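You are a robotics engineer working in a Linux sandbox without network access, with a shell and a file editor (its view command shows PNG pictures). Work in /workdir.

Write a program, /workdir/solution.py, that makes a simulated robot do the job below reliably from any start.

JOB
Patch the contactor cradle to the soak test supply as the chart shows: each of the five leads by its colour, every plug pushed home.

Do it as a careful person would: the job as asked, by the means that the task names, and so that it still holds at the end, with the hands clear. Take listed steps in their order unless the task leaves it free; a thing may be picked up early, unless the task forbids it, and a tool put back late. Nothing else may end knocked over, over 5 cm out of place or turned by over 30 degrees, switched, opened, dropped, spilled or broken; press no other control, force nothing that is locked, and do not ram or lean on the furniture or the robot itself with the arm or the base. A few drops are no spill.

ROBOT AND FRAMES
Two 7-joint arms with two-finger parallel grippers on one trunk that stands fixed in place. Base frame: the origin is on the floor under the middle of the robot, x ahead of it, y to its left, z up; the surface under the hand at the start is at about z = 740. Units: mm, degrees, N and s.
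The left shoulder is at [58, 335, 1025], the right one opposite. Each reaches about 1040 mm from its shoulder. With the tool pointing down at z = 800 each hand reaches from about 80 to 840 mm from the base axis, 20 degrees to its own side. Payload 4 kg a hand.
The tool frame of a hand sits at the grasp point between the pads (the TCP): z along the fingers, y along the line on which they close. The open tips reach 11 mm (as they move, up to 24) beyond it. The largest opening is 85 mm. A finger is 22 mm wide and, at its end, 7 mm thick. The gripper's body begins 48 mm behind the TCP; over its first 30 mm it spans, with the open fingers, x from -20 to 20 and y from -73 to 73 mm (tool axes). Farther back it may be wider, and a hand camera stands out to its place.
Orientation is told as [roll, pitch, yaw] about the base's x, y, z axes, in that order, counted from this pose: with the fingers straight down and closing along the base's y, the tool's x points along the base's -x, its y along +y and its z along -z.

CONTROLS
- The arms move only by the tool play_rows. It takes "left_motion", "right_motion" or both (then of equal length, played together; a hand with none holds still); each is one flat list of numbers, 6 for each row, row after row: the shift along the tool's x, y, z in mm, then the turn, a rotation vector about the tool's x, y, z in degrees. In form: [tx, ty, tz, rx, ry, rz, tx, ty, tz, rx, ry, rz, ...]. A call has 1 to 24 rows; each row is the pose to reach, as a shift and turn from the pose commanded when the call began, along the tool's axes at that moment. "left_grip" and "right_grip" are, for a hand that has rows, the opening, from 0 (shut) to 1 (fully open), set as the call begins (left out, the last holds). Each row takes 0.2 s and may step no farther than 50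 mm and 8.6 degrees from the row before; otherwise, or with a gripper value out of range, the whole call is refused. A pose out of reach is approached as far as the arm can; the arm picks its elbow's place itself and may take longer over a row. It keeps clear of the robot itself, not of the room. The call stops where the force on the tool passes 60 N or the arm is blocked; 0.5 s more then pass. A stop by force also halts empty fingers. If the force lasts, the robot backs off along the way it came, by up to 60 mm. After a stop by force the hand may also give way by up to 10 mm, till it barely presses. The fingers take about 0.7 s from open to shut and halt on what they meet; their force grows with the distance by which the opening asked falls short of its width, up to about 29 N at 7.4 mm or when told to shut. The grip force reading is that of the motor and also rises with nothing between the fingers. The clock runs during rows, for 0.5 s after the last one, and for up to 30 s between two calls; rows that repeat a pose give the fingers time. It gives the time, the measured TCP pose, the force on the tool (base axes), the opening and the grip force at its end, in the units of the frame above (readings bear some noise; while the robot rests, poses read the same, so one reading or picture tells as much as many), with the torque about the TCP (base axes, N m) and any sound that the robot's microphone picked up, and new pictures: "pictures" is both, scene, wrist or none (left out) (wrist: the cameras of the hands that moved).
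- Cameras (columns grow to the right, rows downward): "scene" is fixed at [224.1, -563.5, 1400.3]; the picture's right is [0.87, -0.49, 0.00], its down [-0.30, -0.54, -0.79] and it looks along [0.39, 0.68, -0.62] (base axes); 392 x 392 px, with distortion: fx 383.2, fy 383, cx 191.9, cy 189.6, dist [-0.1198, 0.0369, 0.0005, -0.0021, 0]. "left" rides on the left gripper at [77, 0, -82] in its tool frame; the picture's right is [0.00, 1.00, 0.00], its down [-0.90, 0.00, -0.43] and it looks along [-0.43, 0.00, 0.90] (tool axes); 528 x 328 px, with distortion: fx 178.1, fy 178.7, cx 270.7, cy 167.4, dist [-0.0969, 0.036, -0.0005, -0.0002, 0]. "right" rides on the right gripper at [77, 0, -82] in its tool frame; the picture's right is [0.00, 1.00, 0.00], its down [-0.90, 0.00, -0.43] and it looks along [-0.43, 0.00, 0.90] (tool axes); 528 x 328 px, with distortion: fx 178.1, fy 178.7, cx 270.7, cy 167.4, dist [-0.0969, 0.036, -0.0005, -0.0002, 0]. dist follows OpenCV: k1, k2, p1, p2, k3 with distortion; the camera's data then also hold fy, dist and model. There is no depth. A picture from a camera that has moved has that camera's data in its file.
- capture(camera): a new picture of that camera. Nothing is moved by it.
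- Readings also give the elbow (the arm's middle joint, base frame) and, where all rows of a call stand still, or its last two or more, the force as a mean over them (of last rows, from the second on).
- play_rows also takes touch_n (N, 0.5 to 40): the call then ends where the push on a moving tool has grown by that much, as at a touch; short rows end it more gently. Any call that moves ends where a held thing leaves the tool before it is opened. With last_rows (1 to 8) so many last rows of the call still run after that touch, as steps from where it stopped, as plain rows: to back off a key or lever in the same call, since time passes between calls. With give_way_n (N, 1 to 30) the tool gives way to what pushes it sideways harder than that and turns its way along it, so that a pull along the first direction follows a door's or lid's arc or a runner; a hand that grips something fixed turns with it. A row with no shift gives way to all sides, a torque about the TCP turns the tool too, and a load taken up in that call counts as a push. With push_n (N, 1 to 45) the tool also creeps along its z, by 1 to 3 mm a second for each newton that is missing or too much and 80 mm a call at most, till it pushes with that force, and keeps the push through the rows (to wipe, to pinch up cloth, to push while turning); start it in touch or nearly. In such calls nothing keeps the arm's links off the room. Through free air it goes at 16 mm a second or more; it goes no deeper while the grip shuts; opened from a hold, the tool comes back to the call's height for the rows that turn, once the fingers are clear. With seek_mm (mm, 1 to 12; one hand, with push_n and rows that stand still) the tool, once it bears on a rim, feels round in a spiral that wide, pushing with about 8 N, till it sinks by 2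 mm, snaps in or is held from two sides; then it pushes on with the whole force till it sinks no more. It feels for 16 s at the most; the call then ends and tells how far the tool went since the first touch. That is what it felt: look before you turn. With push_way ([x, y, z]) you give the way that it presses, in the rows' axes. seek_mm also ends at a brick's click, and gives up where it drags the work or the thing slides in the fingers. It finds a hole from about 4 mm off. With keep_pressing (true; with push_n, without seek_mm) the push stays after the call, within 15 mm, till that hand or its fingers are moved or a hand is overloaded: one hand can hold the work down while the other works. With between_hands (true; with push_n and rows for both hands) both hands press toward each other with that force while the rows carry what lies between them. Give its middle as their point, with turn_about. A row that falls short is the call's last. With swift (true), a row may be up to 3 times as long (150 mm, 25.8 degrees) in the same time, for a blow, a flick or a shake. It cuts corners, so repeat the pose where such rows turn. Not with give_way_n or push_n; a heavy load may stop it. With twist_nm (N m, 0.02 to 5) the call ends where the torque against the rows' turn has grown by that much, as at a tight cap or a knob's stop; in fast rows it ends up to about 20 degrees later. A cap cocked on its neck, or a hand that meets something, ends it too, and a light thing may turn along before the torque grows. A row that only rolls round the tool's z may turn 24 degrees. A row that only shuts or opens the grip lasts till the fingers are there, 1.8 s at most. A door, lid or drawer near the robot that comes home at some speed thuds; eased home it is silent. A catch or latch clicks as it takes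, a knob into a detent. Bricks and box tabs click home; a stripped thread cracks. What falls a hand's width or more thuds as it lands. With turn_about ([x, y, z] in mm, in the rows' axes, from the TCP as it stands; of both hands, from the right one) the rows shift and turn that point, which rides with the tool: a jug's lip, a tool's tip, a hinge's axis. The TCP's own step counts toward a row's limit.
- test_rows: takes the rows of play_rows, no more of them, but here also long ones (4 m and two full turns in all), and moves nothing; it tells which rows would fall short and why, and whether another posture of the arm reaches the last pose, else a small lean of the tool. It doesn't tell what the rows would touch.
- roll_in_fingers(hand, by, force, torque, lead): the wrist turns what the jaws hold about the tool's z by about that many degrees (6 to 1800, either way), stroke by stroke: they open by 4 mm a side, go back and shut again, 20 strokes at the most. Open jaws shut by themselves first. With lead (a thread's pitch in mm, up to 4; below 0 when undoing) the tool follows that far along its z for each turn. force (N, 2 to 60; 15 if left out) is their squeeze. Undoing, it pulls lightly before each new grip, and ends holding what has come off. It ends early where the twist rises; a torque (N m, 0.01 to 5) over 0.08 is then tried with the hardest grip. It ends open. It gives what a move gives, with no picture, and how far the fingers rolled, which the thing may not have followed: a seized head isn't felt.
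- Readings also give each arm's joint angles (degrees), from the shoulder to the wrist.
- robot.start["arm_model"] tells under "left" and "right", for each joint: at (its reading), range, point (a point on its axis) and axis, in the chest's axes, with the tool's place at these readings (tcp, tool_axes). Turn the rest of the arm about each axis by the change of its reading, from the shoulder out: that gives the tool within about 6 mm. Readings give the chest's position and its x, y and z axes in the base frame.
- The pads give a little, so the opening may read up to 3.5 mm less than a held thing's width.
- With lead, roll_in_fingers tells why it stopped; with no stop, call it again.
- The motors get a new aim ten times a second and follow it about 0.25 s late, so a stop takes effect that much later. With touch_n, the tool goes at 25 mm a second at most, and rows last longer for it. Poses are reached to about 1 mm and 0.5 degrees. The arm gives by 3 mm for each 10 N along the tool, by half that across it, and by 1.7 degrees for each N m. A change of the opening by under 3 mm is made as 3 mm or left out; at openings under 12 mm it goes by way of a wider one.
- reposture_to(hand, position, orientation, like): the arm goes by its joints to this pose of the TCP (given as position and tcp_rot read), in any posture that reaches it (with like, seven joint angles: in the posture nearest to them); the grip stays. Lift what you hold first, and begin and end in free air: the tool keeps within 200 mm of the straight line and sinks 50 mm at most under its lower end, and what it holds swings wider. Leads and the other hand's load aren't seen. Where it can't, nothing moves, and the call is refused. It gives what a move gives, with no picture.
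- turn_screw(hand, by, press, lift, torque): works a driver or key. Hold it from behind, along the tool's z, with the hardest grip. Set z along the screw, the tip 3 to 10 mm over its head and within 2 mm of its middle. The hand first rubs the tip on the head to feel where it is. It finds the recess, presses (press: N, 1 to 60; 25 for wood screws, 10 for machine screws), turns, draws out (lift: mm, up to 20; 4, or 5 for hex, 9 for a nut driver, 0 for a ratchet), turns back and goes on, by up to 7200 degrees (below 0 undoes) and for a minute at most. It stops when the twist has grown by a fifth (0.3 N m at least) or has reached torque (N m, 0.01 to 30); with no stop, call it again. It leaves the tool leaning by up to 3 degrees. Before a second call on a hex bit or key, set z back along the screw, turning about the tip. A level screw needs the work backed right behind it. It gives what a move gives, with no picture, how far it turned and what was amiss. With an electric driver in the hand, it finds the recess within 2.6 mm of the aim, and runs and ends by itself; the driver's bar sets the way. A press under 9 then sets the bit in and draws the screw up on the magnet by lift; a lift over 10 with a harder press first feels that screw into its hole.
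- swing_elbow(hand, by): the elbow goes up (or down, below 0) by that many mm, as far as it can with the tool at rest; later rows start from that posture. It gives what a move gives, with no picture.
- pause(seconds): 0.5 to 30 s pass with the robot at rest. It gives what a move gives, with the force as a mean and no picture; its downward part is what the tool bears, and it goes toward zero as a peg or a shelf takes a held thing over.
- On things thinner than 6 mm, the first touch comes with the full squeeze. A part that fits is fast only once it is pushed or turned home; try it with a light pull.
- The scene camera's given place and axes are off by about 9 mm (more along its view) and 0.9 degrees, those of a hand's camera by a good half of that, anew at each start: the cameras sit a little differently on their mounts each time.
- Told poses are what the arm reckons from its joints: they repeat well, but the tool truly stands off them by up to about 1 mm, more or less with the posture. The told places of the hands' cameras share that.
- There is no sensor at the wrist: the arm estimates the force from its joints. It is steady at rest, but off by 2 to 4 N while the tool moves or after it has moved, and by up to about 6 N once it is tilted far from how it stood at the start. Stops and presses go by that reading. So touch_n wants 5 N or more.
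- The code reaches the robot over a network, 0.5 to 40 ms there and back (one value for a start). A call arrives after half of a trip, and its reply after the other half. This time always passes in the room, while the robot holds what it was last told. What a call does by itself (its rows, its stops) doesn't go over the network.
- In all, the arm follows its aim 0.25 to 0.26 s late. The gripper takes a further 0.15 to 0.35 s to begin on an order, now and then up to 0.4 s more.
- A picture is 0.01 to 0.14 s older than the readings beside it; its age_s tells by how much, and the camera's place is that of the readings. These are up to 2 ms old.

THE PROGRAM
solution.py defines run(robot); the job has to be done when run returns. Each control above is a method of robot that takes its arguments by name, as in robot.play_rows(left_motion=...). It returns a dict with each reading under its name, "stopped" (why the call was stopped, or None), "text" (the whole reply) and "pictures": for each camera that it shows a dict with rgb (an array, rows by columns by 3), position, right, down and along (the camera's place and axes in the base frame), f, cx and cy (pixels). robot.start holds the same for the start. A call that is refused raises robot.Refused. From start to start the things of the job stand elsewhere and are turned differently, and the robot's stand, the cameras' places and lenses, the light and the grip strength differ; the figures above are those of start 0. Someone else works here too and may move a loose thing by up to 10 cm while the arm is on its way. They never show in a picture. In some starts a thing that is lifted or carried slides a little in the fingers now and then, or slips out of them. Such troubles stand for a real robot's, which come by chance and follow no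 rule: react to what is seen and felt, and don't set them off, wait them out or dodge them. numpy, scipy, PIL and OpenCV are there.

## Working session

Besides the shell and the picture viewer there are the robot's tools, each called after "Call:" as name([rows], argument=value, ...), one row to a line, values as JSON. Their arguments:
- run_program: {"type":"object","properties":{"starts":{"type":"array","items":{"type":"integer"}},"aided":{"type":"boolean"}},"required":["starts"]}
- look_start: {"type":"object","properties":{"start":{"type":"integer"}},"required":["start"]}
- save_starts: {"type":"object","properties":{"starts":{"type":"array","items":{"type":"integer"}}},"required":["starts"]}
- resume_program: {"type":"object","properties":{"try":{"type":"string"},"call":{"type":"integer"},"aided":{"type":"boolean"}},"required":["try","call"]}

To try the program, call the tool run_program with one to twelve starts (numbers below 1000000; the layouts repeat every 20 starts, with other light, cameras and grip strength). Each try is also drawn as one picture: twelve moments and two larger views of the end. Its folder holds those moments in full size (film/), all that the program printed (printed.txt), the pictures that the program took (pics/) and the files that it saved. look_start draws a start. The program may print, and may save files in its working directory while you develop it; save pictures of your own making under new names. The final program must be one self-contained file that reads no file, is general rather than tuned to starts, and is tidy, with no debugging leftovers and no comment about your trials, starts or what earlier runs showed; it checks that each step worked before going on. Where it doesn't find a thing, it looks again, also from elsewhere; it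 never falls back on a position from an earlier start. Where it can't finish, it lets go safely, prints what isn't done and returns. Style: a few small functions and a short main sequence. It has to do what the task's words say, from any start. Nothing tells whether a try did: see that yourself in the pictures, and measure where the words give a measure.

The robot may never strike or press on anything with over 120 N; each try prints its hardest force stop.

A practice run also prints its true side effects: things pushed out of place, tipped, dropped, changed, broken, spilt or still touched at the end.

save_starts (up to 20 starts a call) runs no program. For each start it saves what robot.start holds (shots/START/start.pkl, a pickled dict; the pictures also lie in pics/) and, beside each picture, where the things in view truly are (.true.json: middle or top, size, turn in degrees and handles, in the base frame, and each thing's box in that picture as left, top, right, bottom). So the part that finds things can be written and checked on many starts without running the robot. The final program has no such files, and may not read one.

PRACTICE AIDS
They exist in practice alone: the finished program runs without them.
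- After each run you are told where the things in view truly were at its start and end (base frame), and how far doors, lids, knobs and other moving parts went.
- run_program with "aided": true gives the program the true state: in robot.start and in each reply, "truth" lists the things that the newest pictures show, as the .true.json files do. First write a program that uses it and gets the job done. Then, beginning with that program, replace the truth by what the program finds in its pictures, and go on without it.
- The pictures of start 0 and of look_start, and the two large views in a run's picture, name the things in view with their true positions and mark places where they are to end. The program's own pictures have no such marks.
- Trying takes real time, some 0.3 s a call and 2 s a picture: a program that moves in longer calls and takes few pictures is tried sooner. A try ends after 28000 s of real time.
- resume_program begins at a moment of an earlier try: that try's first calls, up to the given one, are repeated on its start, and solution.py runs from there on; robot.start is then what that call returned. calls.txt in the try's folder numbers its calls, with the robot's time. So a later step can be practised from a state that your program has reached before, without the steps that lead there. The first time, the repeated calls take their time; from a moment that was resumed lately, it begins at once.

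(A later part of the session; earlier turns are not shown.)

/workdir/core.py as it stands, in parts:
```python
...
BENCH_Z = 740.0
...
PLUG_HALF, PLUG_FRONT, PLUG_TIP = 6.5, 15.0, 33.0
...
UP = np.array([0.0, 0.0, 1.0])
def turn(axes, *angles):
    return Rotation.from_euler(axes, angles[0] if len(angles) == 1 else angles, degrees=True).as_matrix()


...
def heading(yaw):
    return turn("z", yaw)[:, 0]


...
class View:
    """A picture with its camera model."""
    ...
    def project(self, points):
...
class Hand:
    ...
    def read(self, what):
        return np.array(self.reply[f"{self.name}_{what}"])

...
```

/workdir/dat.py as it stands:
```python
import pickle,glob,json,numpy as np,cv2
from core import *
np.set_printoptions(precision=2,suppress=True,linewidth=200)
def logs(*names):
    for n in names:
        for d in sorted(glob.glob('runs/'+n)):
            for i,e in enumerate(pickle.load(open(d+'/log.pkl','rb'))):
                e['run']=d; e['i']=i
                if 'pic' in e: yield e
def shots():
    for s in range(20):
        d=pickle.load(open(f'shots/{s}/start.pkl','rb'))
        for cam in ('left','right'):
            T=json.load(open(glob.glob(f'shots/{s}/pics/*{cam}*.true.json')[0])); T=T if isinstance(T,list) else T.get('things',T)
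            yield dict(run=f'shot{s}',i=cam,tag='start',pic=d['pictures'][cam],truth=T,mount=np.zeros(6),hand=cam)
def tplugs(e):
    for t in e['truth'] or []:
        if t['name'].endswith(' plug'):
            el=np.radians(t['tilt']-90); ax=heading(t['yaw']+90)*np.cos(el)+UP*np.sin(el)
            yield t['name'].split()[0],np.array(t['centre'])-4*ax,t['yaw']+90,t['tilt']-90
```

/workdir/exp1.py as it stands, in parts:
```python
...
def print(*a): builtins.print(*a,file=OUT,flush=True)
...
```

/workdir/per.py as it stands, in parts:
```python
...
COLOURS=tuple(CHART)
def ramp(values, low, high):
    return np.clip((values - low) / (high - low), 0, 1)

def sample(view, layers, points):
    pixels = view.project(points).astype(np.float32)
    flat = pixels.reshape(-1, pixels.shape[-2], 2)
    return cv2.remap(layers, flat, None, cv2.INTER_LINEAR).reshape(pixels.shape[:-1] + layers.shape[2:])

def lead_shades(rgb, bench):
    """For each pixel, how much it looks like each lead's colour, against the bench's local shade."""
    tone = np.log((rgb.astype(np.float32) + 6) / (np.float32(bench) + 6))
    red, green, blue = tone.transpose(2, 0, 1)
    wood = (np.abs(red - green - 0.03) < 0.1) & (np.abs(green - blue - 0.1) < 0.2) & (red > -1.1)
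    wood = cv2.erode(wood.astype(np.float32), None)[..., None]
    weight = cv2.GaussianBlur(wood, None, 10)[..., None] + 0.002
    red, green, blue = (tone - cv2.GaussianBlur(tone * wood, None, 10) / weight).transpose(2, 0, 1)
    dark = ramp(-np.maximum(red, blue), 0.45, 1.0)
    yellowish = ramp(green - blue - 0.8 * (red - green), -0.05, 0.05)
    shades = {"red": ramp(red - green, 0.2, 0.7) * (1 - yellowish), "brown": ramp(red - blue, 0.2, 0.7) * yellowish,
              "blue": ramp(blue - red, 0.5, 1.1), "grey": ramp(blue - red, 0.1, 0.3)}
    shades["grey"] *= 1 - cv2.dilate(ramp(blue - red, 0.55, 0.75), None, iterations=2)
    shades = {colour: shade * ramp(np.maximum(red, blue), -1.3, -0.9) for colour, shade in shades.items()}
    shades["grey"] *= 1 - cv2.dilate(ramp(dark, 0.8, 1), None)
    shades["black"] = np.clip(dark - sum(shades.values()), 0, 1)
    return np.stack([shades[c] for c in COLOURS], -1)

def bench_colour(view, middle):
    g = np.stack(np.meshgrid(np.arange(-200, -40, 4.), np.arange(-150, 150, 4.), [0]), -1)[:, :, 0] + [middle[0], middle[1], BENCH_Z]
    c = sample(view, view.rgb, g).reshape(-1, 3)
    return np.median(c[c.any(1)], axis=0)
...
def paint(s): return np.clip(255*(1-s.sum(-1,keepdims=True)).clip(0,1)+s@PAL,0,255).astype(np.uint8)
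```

View /workdir/v/a.png

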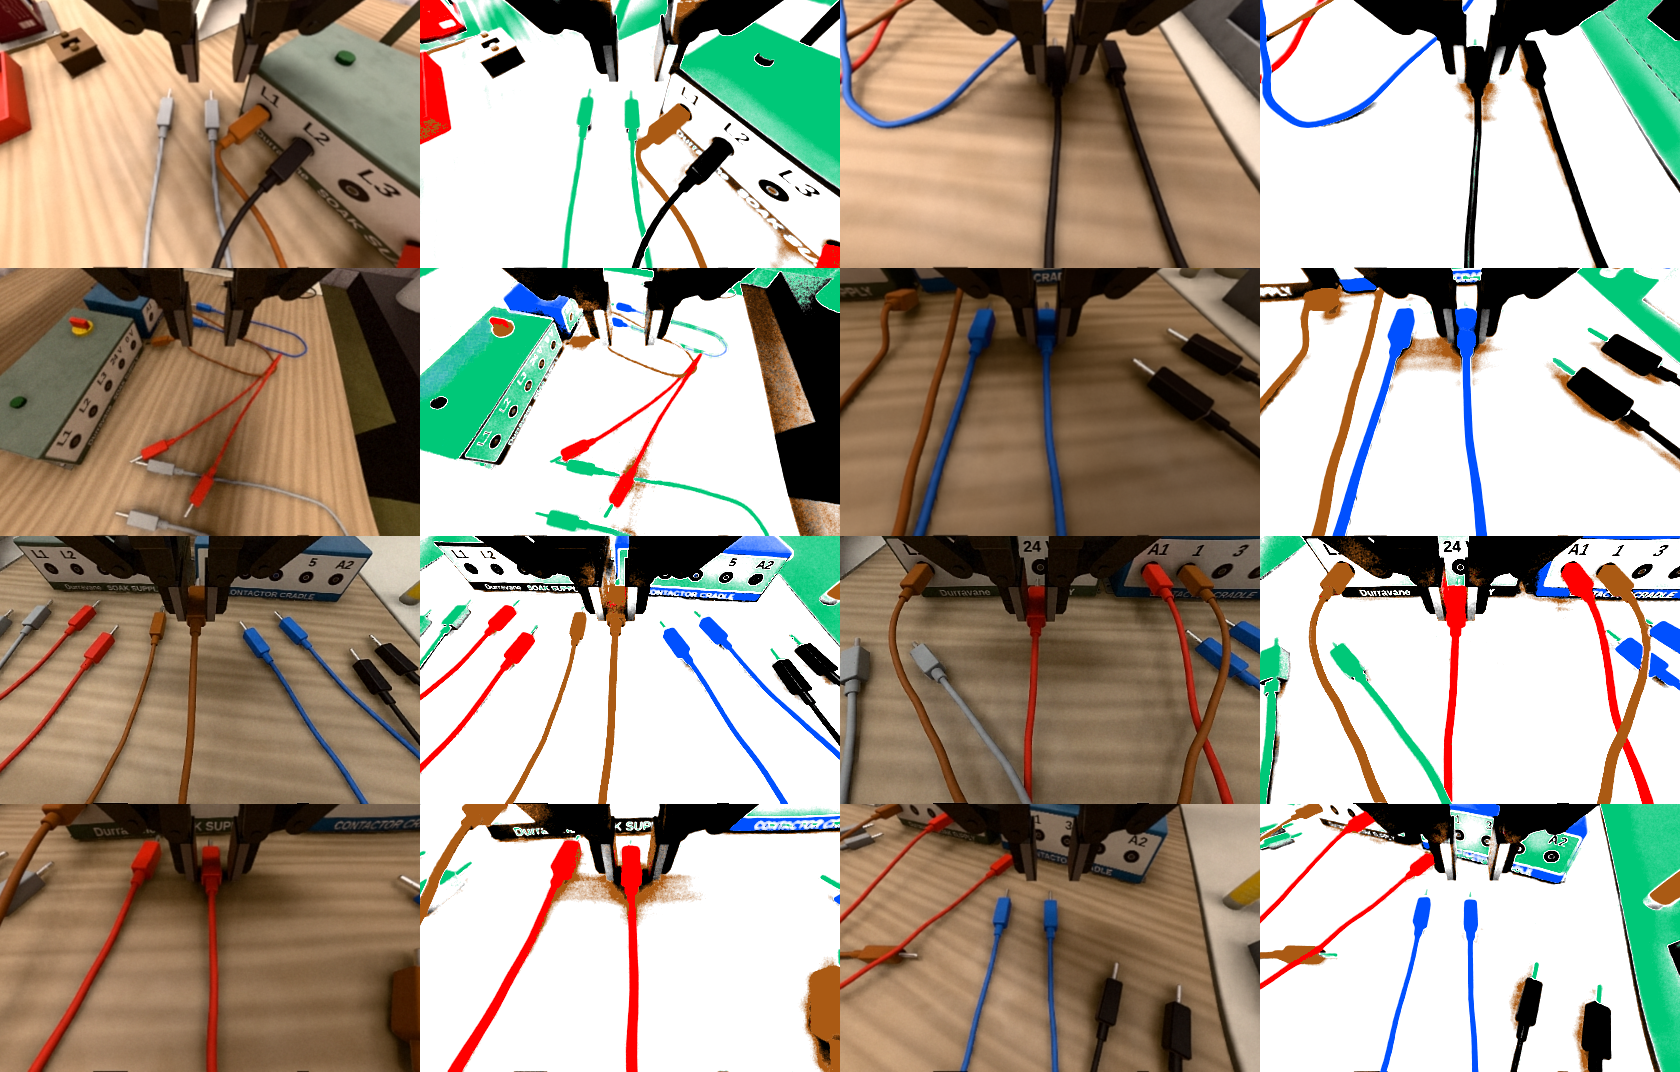

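```bash
cd /workdir && python3 - <<'EOF'
s=open('per.py').read()
s=s.replace('"brown": ramp(red - blue, 0.2, 0.7) * yellowish','"brown": ramp(red - blue + 0.6 * np.minimum(red, 0), 0.15, 0.6) * yellowish')
s+='''
FINGER_ROW=200
def in_boxes(boxes, points, margin=0.0):
    hit = np.zeros(np.shape(points)[:-1], bool)
    for name, box in boxes.items():
        depth, across, height = np.moveaxis((points - box[:3]) @ turn("z", box[3]), -1, 0)
        hit |= (depth > -margin) & (np.abs(across) < 100 + margin) & (height < 33 + margin)
    return hit

def bench_map(views, boxes, points):
    """Per view the lead shades at these points, NaN where hidden."""
    out=[]
    for view in views:
        shades = sample(view, view.shades, points)
        pixels = view.project(points)
        hidden = (pixels < 1).any(-1) | (pixels > [view.rgb.shape[1]-2, FINGER_ROW]).any(-1)
        rays = (view.origin - points) / (view.origin - points)[..., 2:]
        for rise in (-7, 15, 35, 60):
            hidden |= in_boxes(boxes, points + rise * rays)
        shades[hidden] = np.nan
        out.append(shades)
    return np.array(out)

def plug_template(yaw, cell):
    grid = np.stack(np.meshgrid(*[np.arange(-46, 47, cell)] * 2, indexing="ij"), -1)
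    along, aside = np.moveaxis(grid @ turn("z", yaw)[:2, :2], -1, 0)
    template = 0
    for start, end, inner, outer, weight in ((-13, 13, -9, 5, 1), (-40, -18, -9, 3, 0.4), (21, 45, -9, 9, -0.8), (-30, 20, 13, 19, -0.8), (-45, -24, 6, 12, -0.4)):
        part = ramp(along, start - 1, start + 1) * ramp(along, end + 1, end - 1) * ramp(abs(aside), inner - 1, inner + 1) * ramp(abs(aside), outer + 1, outer - 1)
        template = template + weight * part / part.sum()
    return template

def find_plugs(views, boxes, colour, centre, reach):
    xs, ys = (np.arange(c - r, c + r, 2.0) for c, r in zip(centre, reach))
    points = np.stack(np.meshgrid(xs, ys, [BENCH_Z + PLUG_HALF], indexing="ij"), -1)[:, :, 0]
    maps = bench_map(views, boxes, points)
    shades = np.nansum(maps, 0) / np.maximum(np.isfinite(maps).sum(0), 1)
    own = shades[..., COLOURS.index(colour)].astype(np.float32)
    yaws = np.arange(-180, 180, 10)
    scores = np.array([cv2.filter2D(own, -1, plug_template(yaw, 2)) for yaw in yaws])
    best = scores.max(0)
    plugs = []
    while best.max() > 0.3:
        at = np.unravel_index(best.argmax(), best.shape)
        plugs.append((np.r_[points[at], yaws[scores[:, at[0], at[1]].argmax()], 0], best[at]))
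        d=(points-points[at])@turn('z',plugs[-1][0][3])
        best[(abs(d[...,0])<32)&(abs(d[...,1])<12)] = 0
    return plugs
'''
s=s.replace('''    return cv2.remap(layers, flat, None, cv2.INTER_LINEAR).reshape(pixels.shape[:-1] + layers.shape[2:])''','''    return np.stack([cv2.remap(np.ascontiguousarray(layers[...,i]), flat, None, cv2.INTER_LINEAR) for i in range(layers.shape[2])],-1).reshape(pixels.shape[:-1] + layers.shape[2:])''')
open('per.py','w').write(s)
EOF
cat > t4.py <<'EOF'
from dat import *
from per import *
import sys,time
TP=[];FP=[];t0=time.time();n=0
for run in ('007_start0','008_start0','008_start13','008_start16','008_start5'):
    L=list(logs(run))
    for e in L:
        if e['tag'] not in ('over','end'): continue
        mid=np.mean(list(e['boxes'].values()),0); v=View(e['pic'],e['mount'])
        v.shades=lead_shades(v.rgb,bench_colour(v,mid)); n+=1
        T=[p for p in tplugs(e) if p[1][2]<765]
        for c in COLOURS:
            F=find_plugs([v],e['boxes'],c,mid[:2]+[-120,30],(200,400))
            used=set()
            for _,p,yaw,pit in [t for t in T if t[0]==c]:
                m=[(k,f) for k,f in enumerate(F) if np.linalg.norm(f[0][:2]-p[:2])<12]
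                if not m: TP.append((0,run,e['i'],c,p-mid[:3],0,0)); continue
                k,f=m[0]; used.add(k); TP.append((round(float(f[1]),2),run,e['i'],c,p-mid[:3],np.linalg.norm(f[0][:2]-p[:2]).round(1),round((f[0][3]-yaw+180)%360-180)))
            FP+=[(round(float(f[1]),2),run,e['i'],c,f[0][:3]-mid[:3]) for k,f in enumerate(F) if k not in used]
print(time.time()-t0,n,len(TP),np.percentile([t[0] for t in TP],[1,5,20,50]),np.percentile([t[5] for t in TP],[50,90,99]))
for t in sorted(TP,key=lambda t:t[0])[:14]: print('TP',*t)
for t in TP:
    if abs(t[6])>20: print('YAW',*t)
for t in sorted(FP,key=lambda t:-t[0])[:14]: print('FP',*t)
EOF
python3 t4.py
```

```text
42.3716197013855 55 352 [0.   0.   1.2  1.28] [ 4.9   8.8  10.85]
TP 0 007_start0 13 grey [  0.21 234.46 -33.35] 0 0
TP 0 007_start0 20 grey [  0.21 234.46 -33.35] 0 0
TP 0 007_start0 27 grey [-45.96 254.61 -33.35] 0 0
TP 0 007_start0 27 grey [ -1.43 234.03 -33.35] 0 0
TP 0 007_start0 34 grey [ -0.03 235.77 -32.1 ] 0 0
TP 0 007_start0 41 grey [ 16.39 358.38 -33.35] 0 0
TP 0 007_start0 41 grey [ 90.48 307.13 -33.35] 0 0
TP 0 007_start0 48 grey [ 17.79 360.11 -32.1 ] 0 0
TP 0 007_start0 48 grey [ 91.87 308.87 -32.1 ] 0 0
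TP 0 007_start0 55 blue [-24.46  31.92 -21.35] 0 0
TP 0 007_start0 55 grey [ 16.39 358.38 -33.35] 0 0
TP 0 007_start0 55 grey [ 90.48 307.13 -33.35] 0 0
TP 0 007_start0 62 blue [ -8.57  99.95 -28.34] 0 0
TP 0 007_start0 62 grey [ 17.79 360.11 -32.1 ] 0 0
YAW 0.64 007_start0 69 black [-37.25 120.2  -26.98] 3.3 156
YAW 1.32 008_start13 36 red [-76.41 162.61 -32.05] 0.7 161
YAW 1.34 008_start13 36 red [-142.86  187.78  -28.42] 2.5 -134
YAW 1.3 008_start13 43 red [-76.41 162.61 -32.05] 4.4 161
YAW 1.33 008_start13 43 red [-142.86  187.78  -28.42] 5.1 -144
YAW 1.33 008_start13 52 red [-76.53 162.95 -31.98] 1.1 161
YAW 1.35 008_start13 52 red [-142.98  188.12  -28.35] 4.0 -134
YAW 0.96 008_start13 68 brown [ -5.12   2.37 -31.98] 7.5 -38
YAW 0.95 008_start13 77 brown [ -3.76   2.69 -31.98] 4.6 45
YAW 0.87 008_start13 92 brown [ -3.56   2.35 -32.05] 10.7 -118
YAW 1.07 008_start5 90 grey [-48.3  199.7  -32.03] 8.8 149
FP 1.36 008_start13 92 blue [-20.    36.   -31.55]
FP 1.36 008_start5 68 brown [  22.   -316.    -31.53]
FP 1.35 008_start0 84 brown [  22.   -320.    -31.61]
FP 1.35 008_start13 60 brown [  22.   -318.    -31.48]
FP 1.35 008_start5 44 brown [  24.   -318.    -31.53]
FP 1.35 008_start5 60 brown [  22.   -318.    -31.53]
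FP 1.34 008_start13 68 brown [  24.   -322.    -31.48]
FP 1.34 008_start13 77 brown [  24.   -322.    -31.48]
FP 1.34 008_start5 36 brown [  22.   -316.    -31.53]
FP 1.34 008_start5 52 brown [  22.   -316.    -31.53]
FP 1.33 008_start0 29 brown [  22.   -320.    -31.61]
FP 1.33 008_start0 45 brown [  22.   -320.    -31.61]
FP 1.33 008_start0 92 brown [  22.   -320.    -31.61]
FP 1.33 008_start13 85 brown [  24.   -320.    -31.48]
```

```bash
cd /workdir && cat > t5.py <<'EOF'
from dat import *
from per import *
from PIL import Image
ims=[]
for run,i in (('007_start0',13),('007_start0',55),('008_start13',36),('008_start13',92)):
    e=list(logs(run))[i]
    mid=np.mean(list(e['boxes'].values()),0); v=View(e['pic'],e['mount'])
    v.shades=lead_shades(v.rgb,bench_colour(v,mid))
    xs,ys=np.arange(mid[0]+120,mid[0]-240,-1.),np.arange(mid[1]+430,mid[1]-370,-1.)
    P=np.stack(np.meshgrid(xs,ys,[746.5],indexing='ij'),-1)[:,:,0]
    m=bench_map([v],e['boxes'],P)[0]; a=paint(np.nan_to_num(m)); a[np.isnan(m[...,0])]=200
    r=sample(v,v.rgb,P)
    for c,p,yaw,_ in tplugs(e):
        cv2.circle(a,(int(ys[0]-p[1]),int(xs[0]-p[0])),3,(255,0,255),-1)
    ims.append(np.hstack([r,a]))
Image.fromarray(np.vstack(ims)).save('v/a.png')
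EOF
python3 t5.py
```

```text
(no output)
```

View /workdir/v/a.png

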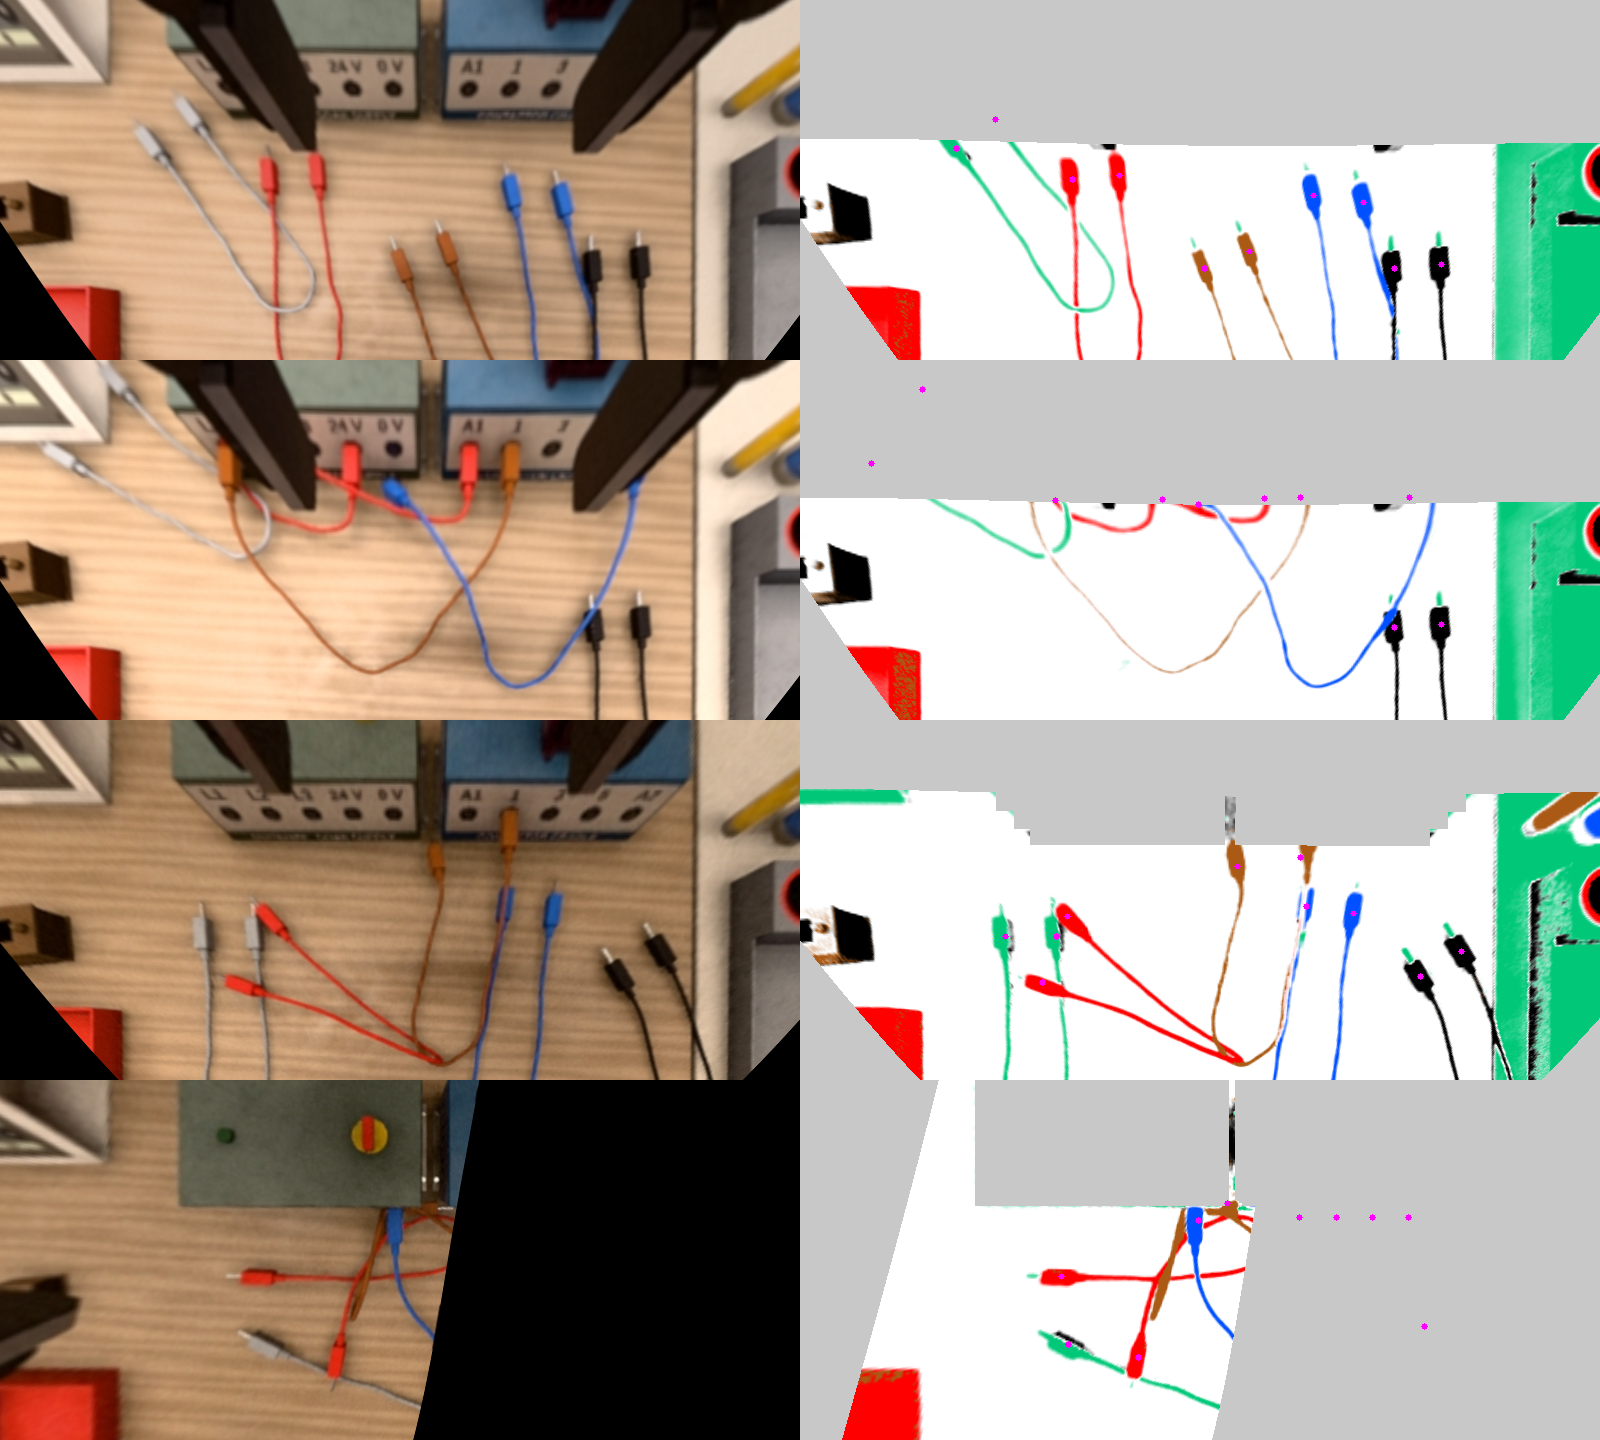

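```bash
cd /workdir && python3 - <<'EOF'
s=open('per.py').read()
s=s.replace('* yellowish,\n','* yellowish * ramp(green, 0, -0.12),\n')
s+='''
def plug_axes(plug):
    return turn("yz", -plug[4], plug[3])

def block_cover(view, pixels, plug, start, end, half):
    corners = [(s, t, h) for s in (start, end) for t in (-half, half) for h in (-half, half)]
    outline = view.project(plug[:3] + corners @ plug_axes(plug).T)
    outline = outline[cv2.convexHull(outline.astype(np.float32), returnPoints=False)[:, 0]]
    edges = np.roll(outline, -1, 0) - outline
    normals = np.c_[edges[:, 1], -edges[:, 0]] / np.linalg.norm(edges, axis=1)[:, None]
    return ramp((pixels @ normals.T - (outline * normals).sum(1)).max(1), 1.2, -1.2)

def fit_plug(views, colour, guess, spread, half_width=12, rows=FINGER_ROW, pin=0.0):
    """guess: x,y,z,yaw,pitch; spread: rows are the ways in which it may differ."""
    data = []
    for view in views:
        pixels = np.argwhere(np.ones(view.rgb.shape[1::-1], bool)[:, :rows])
        pixels = pixels[block_cover(view, pixels, guess, -28, 45, half_width) > 0]
        shades = view.shades[pixels[:, 1], pixels[:, 0]]
        own = shades[:, COLOURS.index(colour)]
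        grey = shades[:, COLOURS.index('grey')]
        data.append((view, pixels, own, grey, np.clip(1 + own + (grey if colour!='grey' else 0) - shades[:,[0,1,2,4]].sum(1) - (own if colour=='black' else 0), 0, 1)))
    def errors(values):
        plug = guess + values @ spread
        out = [values]
        for view, pixels, own, grey, weight in data:
            cover = np.maximum(block_cover(view, pixels, plug, -15, 15, 6.5), block_cover(view, pixels, plug, -25, -15, 3.2))
            if pin:
                tip = block_cover(view, pixels, plug, 15, 33, 1.5)
                if colour=='grey': cover=np.maximum(cover,tip)
                else: out.append(pin*weight*(tip*(1-cover)-grey))
            out.append(weight * (cover - own))
        return np.concatenate(out)
    fit = least_squares(errors, np.zeros(len(spread)), diff_step=None, max_nfev=25)
    return guess + fit.x @ spread
'''
open('per.py','w').write(s)
EOF
cat > t6.py <<'EOF'
from dat import *
from per import *
import sys,time
E={'loose':[],'hand':[],'seat':[]}; t0=time.time()
PIN=float(sys.argv[1])
for run in ('008_start0','008_start13','008_start16','008_start5'):
    L=list(logs(run)); B={}
    for e in L:
        if e['tag']=='over' and e['hand'] not in B: B[e['hand']]=bench_colour(View(e['pic'],e['mount']),np.mean(list(e['boxes'].values()),0))
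    def V(e):
        v=View(e['pic'],e['mount']); v.shades=lead_shades(v.rgb,B[e['hand']]); return v
    for k,e in enumerate(L):
        P,R=e['pose']; T=sorted(tplugs(e),key=lambda t:np.linalg.norm(t[1]-P-[0,0,-21 if e['tag']=='lifted' else -80]))
        if not T: continue
        c,p,yaw,pit=T[0]; hy=np.degrees(np.arctan2(-R[1,0],-R[0,0]))
        if e['tag']=='hover' and L[k-1]['tag']=='hover' and np.linalg.norm(p[:2]-P[:2])<20:
            vs=[V(L[k-1]),V(e)]; F=find_plugs(vs,e['boxes'],c,p[:2]+5,(60,60)); F=[f for f in F if np.linalg.norm(f[0][:2]-p[:2])<15]
            if not F: print('miss',run,k); continue
            g=fit_plug(vs,c,F[0][0],np.diag([5,5,0.5,10,1.5]),pin=PIN)
            E['loose'].append(np.r_[(g[:3]-p)@turn('z',yaw),g[3]-yaw,g[4],pit,F[0][1],k])
        if e['tag']=='lifted' and e['width']>10:
            g0=np.r_[P+7*heading(hy)-21*UP,hy,0]
            g=fit_plug([V(e)],c,g0,np.array([np.r_[heading(hy)*1.5,0,0],[0,0,1,0,0],[0,0,0,0,3]]),half_width=3.5,rows=260,pin=PIN)
            tip=lambda g:g[:3]+33*plug_axes(g)[:,0]
            tt=tip(np.r_[p,yaw,pit])
            print(run[4:],k,c,'true',((tt-tip(g0))@turn('z',hy))[[0,2]].round(1),pit,'fit',((tip(g)-tip(g0))@turn('z',hy))[[0,2]].round(1),g[4].round(1))
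a=np.array(E['loose']); print(len(a),a.mean(0),a.std(0),time.time()-t0)
for r in a:
    if abs(r[0])>2.5 or abs(r[1])>2.5 or abs(r[3])>4 or abs(r[4]-r[5])>3 or r[6]<1: print(r)
EOF
python3 t6.py 1
```

```text
start0 18 brown true [-0.3 -0.4] 0 fit [ 0.4 -2.2] -3.3
start0 26 brown true [0.2 0.2] 0 fit [1.9 0.5] 2.2
start0 34 red true [-0.3 -0.2] 0 fit [ 1.2 -0.6] 1.0
start0 42 red true [ 0.3 -1.8] 0 fit [ 0.6 -2.1] -1.1
start0 50 blue true [ 0.6 -0.4] 0 fit [0.1 0.4] 0.6
start0 58 blue true [-0.2 -0.8] 0 fit [1.6 0.4] 2.2
start0 66 black true [ 0.5 -2.3] 0 fit [ 0.5 -3.5] -2.9
start0 74 black true [ 0.7 -1. ] 0 fit [ 0.1 -0.2] 1.0
start0 89 grey true [-1.   0.2] 0 fit [ 1.1 -2.6] -2.5
start13 18 brown true [-0.7 -0.5] 0 fit [ 0.3 -1.5] -1.6
start13 26 brown true [-0.8  0.3] 0 fit [-0.2 -2.1] -2.2
start13 48 blue true [0.9 2.3] 8 fit [0.9 4.7] 7.5
start13 57 blue true [0.7 0.9] 0 fit [0.6 2.4] 3.3
start13 65 black true [-0.7  1.9] 0 fit [0.6 1.2] 1.7
start13 73 black true [-0.  -2.7] -7 fit [ 0.1 -0.8] -0.8
start13 82 grey true [-0.4  1. ] 2 fit [ 3.7 -6.5] -13.5
start16 18 brown true [-0.6 -0.1] 0 fit [-1.1 -0.3] -1.6
start16 26 brown true [-0.9 -0.3] 0 fit [-0.7 -0.2] -0.8
start16 34 red true [-0.4  0.1] 0 fit [-1.1  0.7] -0.6
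start16 42 red true [-1.5 -1. ] 0 fit [-1.3  1.1] 1.4
start16 50 blue true [-0.  -0.3] 0 fit [0.7 0.4] -0.1
start16 58 blue true [-1.2 -0.6] 0 fit [-1.3 -0.3] -1.6
start16 66 black true [ 0.  -0.3] -1 fit [-0.7 -0.3] -1.7
start16 74 black true [ 0.9 -0.4] 0 fit [-0.8  0.3] -0.3
start16 82 grey true [ -9.  -26.4] -26 fit [ -5.2 -10.7] -13.3
start16 89 grey true [-1.2 -0.5] 0 fit [-0.2 -0.9] -1.5
start5 25 brown true [ 1.6 -0.5] 0 fit [ 1.5 -0.7] -2.2
start5 33 red true [0.6 0.4] 2 fit [ 0.9 -0.6] 0.5
start5 41 red true [-0.3 -0.1] 0 fit [1.3 1.9] 3.9
start5 49 blue true [ 0.2 -0.9] 0 fit [1.1 2.1] 3.7
start5 57 blue true [-0.7  0.2] 0 fit [ 1.4 -0.3] -0.4
start5 65 black true [-0.6  0.4] 2 fit [ 0.7 -0.8] 0.2
start5 87 grey true [ 0.8 -2.1] 0 fit [ 0.7 -2.2] -4.0
35 [ 0.59  1.24  0.25  0.15 -0.12 -0.23  1.29 49.51] [ 1.22  0.9   0.62  0.55  0.73  1.27  0.09 21.93] 8.216034412384033
[ 1.16  2.61  0.13  0.68 -1.36  0.    1.3  86.  ]
[ 0.82  2.36  0.76 -1.3  -0.44  0.    0.88 31.  ]
[ 2.56  0.83 -2.4   0.53 -1.03 -7.    1.26 70.  ]
[ 4.55  1.65 -0.31 -0.12  1.28  2.    1.05 79.  ]
[ 3.23  0.61 -0.05 -0.5  -2.22  0.    1.15 79.  ]
[-0.92  2.61  0.87  0.91  0.63  0.    1.35 30.  ]
```

```bash
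cd /workdir && cat > t7.py <<'EOF'
from dat import *
from per import *
import re
for run in ('008_start0','008_start13','008_start16','008_start5'):
    L=list(logs(run))
    for h in ('left','right'):
        S=[e for e in L if e['tag']=='survey' and e['hand']==h]
        later=[e for e in L if e['tag']!='survey' and e['hand']==h and e['boxes']]
        mount=later[-1]['mount']; boxes=later[-1]['boxes']
        def mid(es,x,zs,lo,hi):
            im=np.max([e['pic']['rgb'].astype(np.float32).mean(2) for e in es],0)[...,None]
            v=View(es[0]['pic'],mount); P,R=es[0]['pose']; out=[]
            ys=np.arange(lo,hi,0.1)
            for z in zs:
                e=[]
                for sgn in (1,-1):
                    pr=sample(v,im,P+np.c_[0*ys+x,sgn*ys,0*ys+z]@R.T)[:,0]
                    g=np.abs(np.gradient(cv2.GaussianBlur(pr,(1,0),sigmaX=1,sigmaY=5)[:,0])); e.append(ys[g.argmax()])
                out.append(((e[0]-e[1])/2,(e[0]+e[1])/2))
            return np.median(out,0)
        lif=[e for e in L if e['tag']=='hover' and e['hand']==h]
        print(run,h,'mount',mount,'y',[round(b[1]%50,1) for b in boxes.values()],'open',mid(S,-11,range(0,8),36,50),'hover',mid(lif,11,range(12,20),14.5,26))
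EOF
python3 t7.py
```

```text
008_start0 left mount [ 8.13  4.14  7.    0.09 -0.07  0.1 ] y [np.float64(32.0), np.float64(42.5)] open [ 1.45 43.65] hover [ 1.7 17.9]
008_start0 right mount [-0.36  1.19 -2.05 -0.11 -0.07  0.34] y [np.float64(30.5), np.float64(40.5)] open [ 0.9  43.05] hover [ 0.95 17.65]
008_start13 left mount [ 2.1   0.07  1.27 -0.24  0.24  0.02] y [np.float64(31.7), np.float64(41.9)] open [ 1.35 43.05] hover [ 1.82 17.87]
008_start13 right mount [ 1.28 -0.44 -0.29  0.31 -0.25 -0.14] y [np.float64(31.6), np.float64(41.4)] open [ 1.1  42.25] hover [ 1.72 17.42]
008_start16 left mount [-5.73  5.32  1.04 -0.34 -0.31 -0.28] y [np.float64(40.7), np.float64(30.6)] open [ 1.2  42.48] hover [ 1.   17.62]
008_start16 right mount [ 1.93 -1.06 -3.14 -0.55 -0.22 -0.57] y [np.float64(41.1), np.float64(31.1)] open [ 1.9 42.5] hover [ 1.97 17.62]
008_start5 left mount [-3.21 -4.17 -0.1  -0.58  0.33  0.  ] y [np.float64(30.3), np.float64(40.5)] open [ 0.43 43.  ] hover [ 0.87 17.42]
008_start5 right mount [ 5.23 -1.88  1.78 -0.86 -0.2  -0.36] y [np.float64(32.4), np.float64(42.6)] open [ 1.5  42.85] hover [ 1.45 17.55]
```

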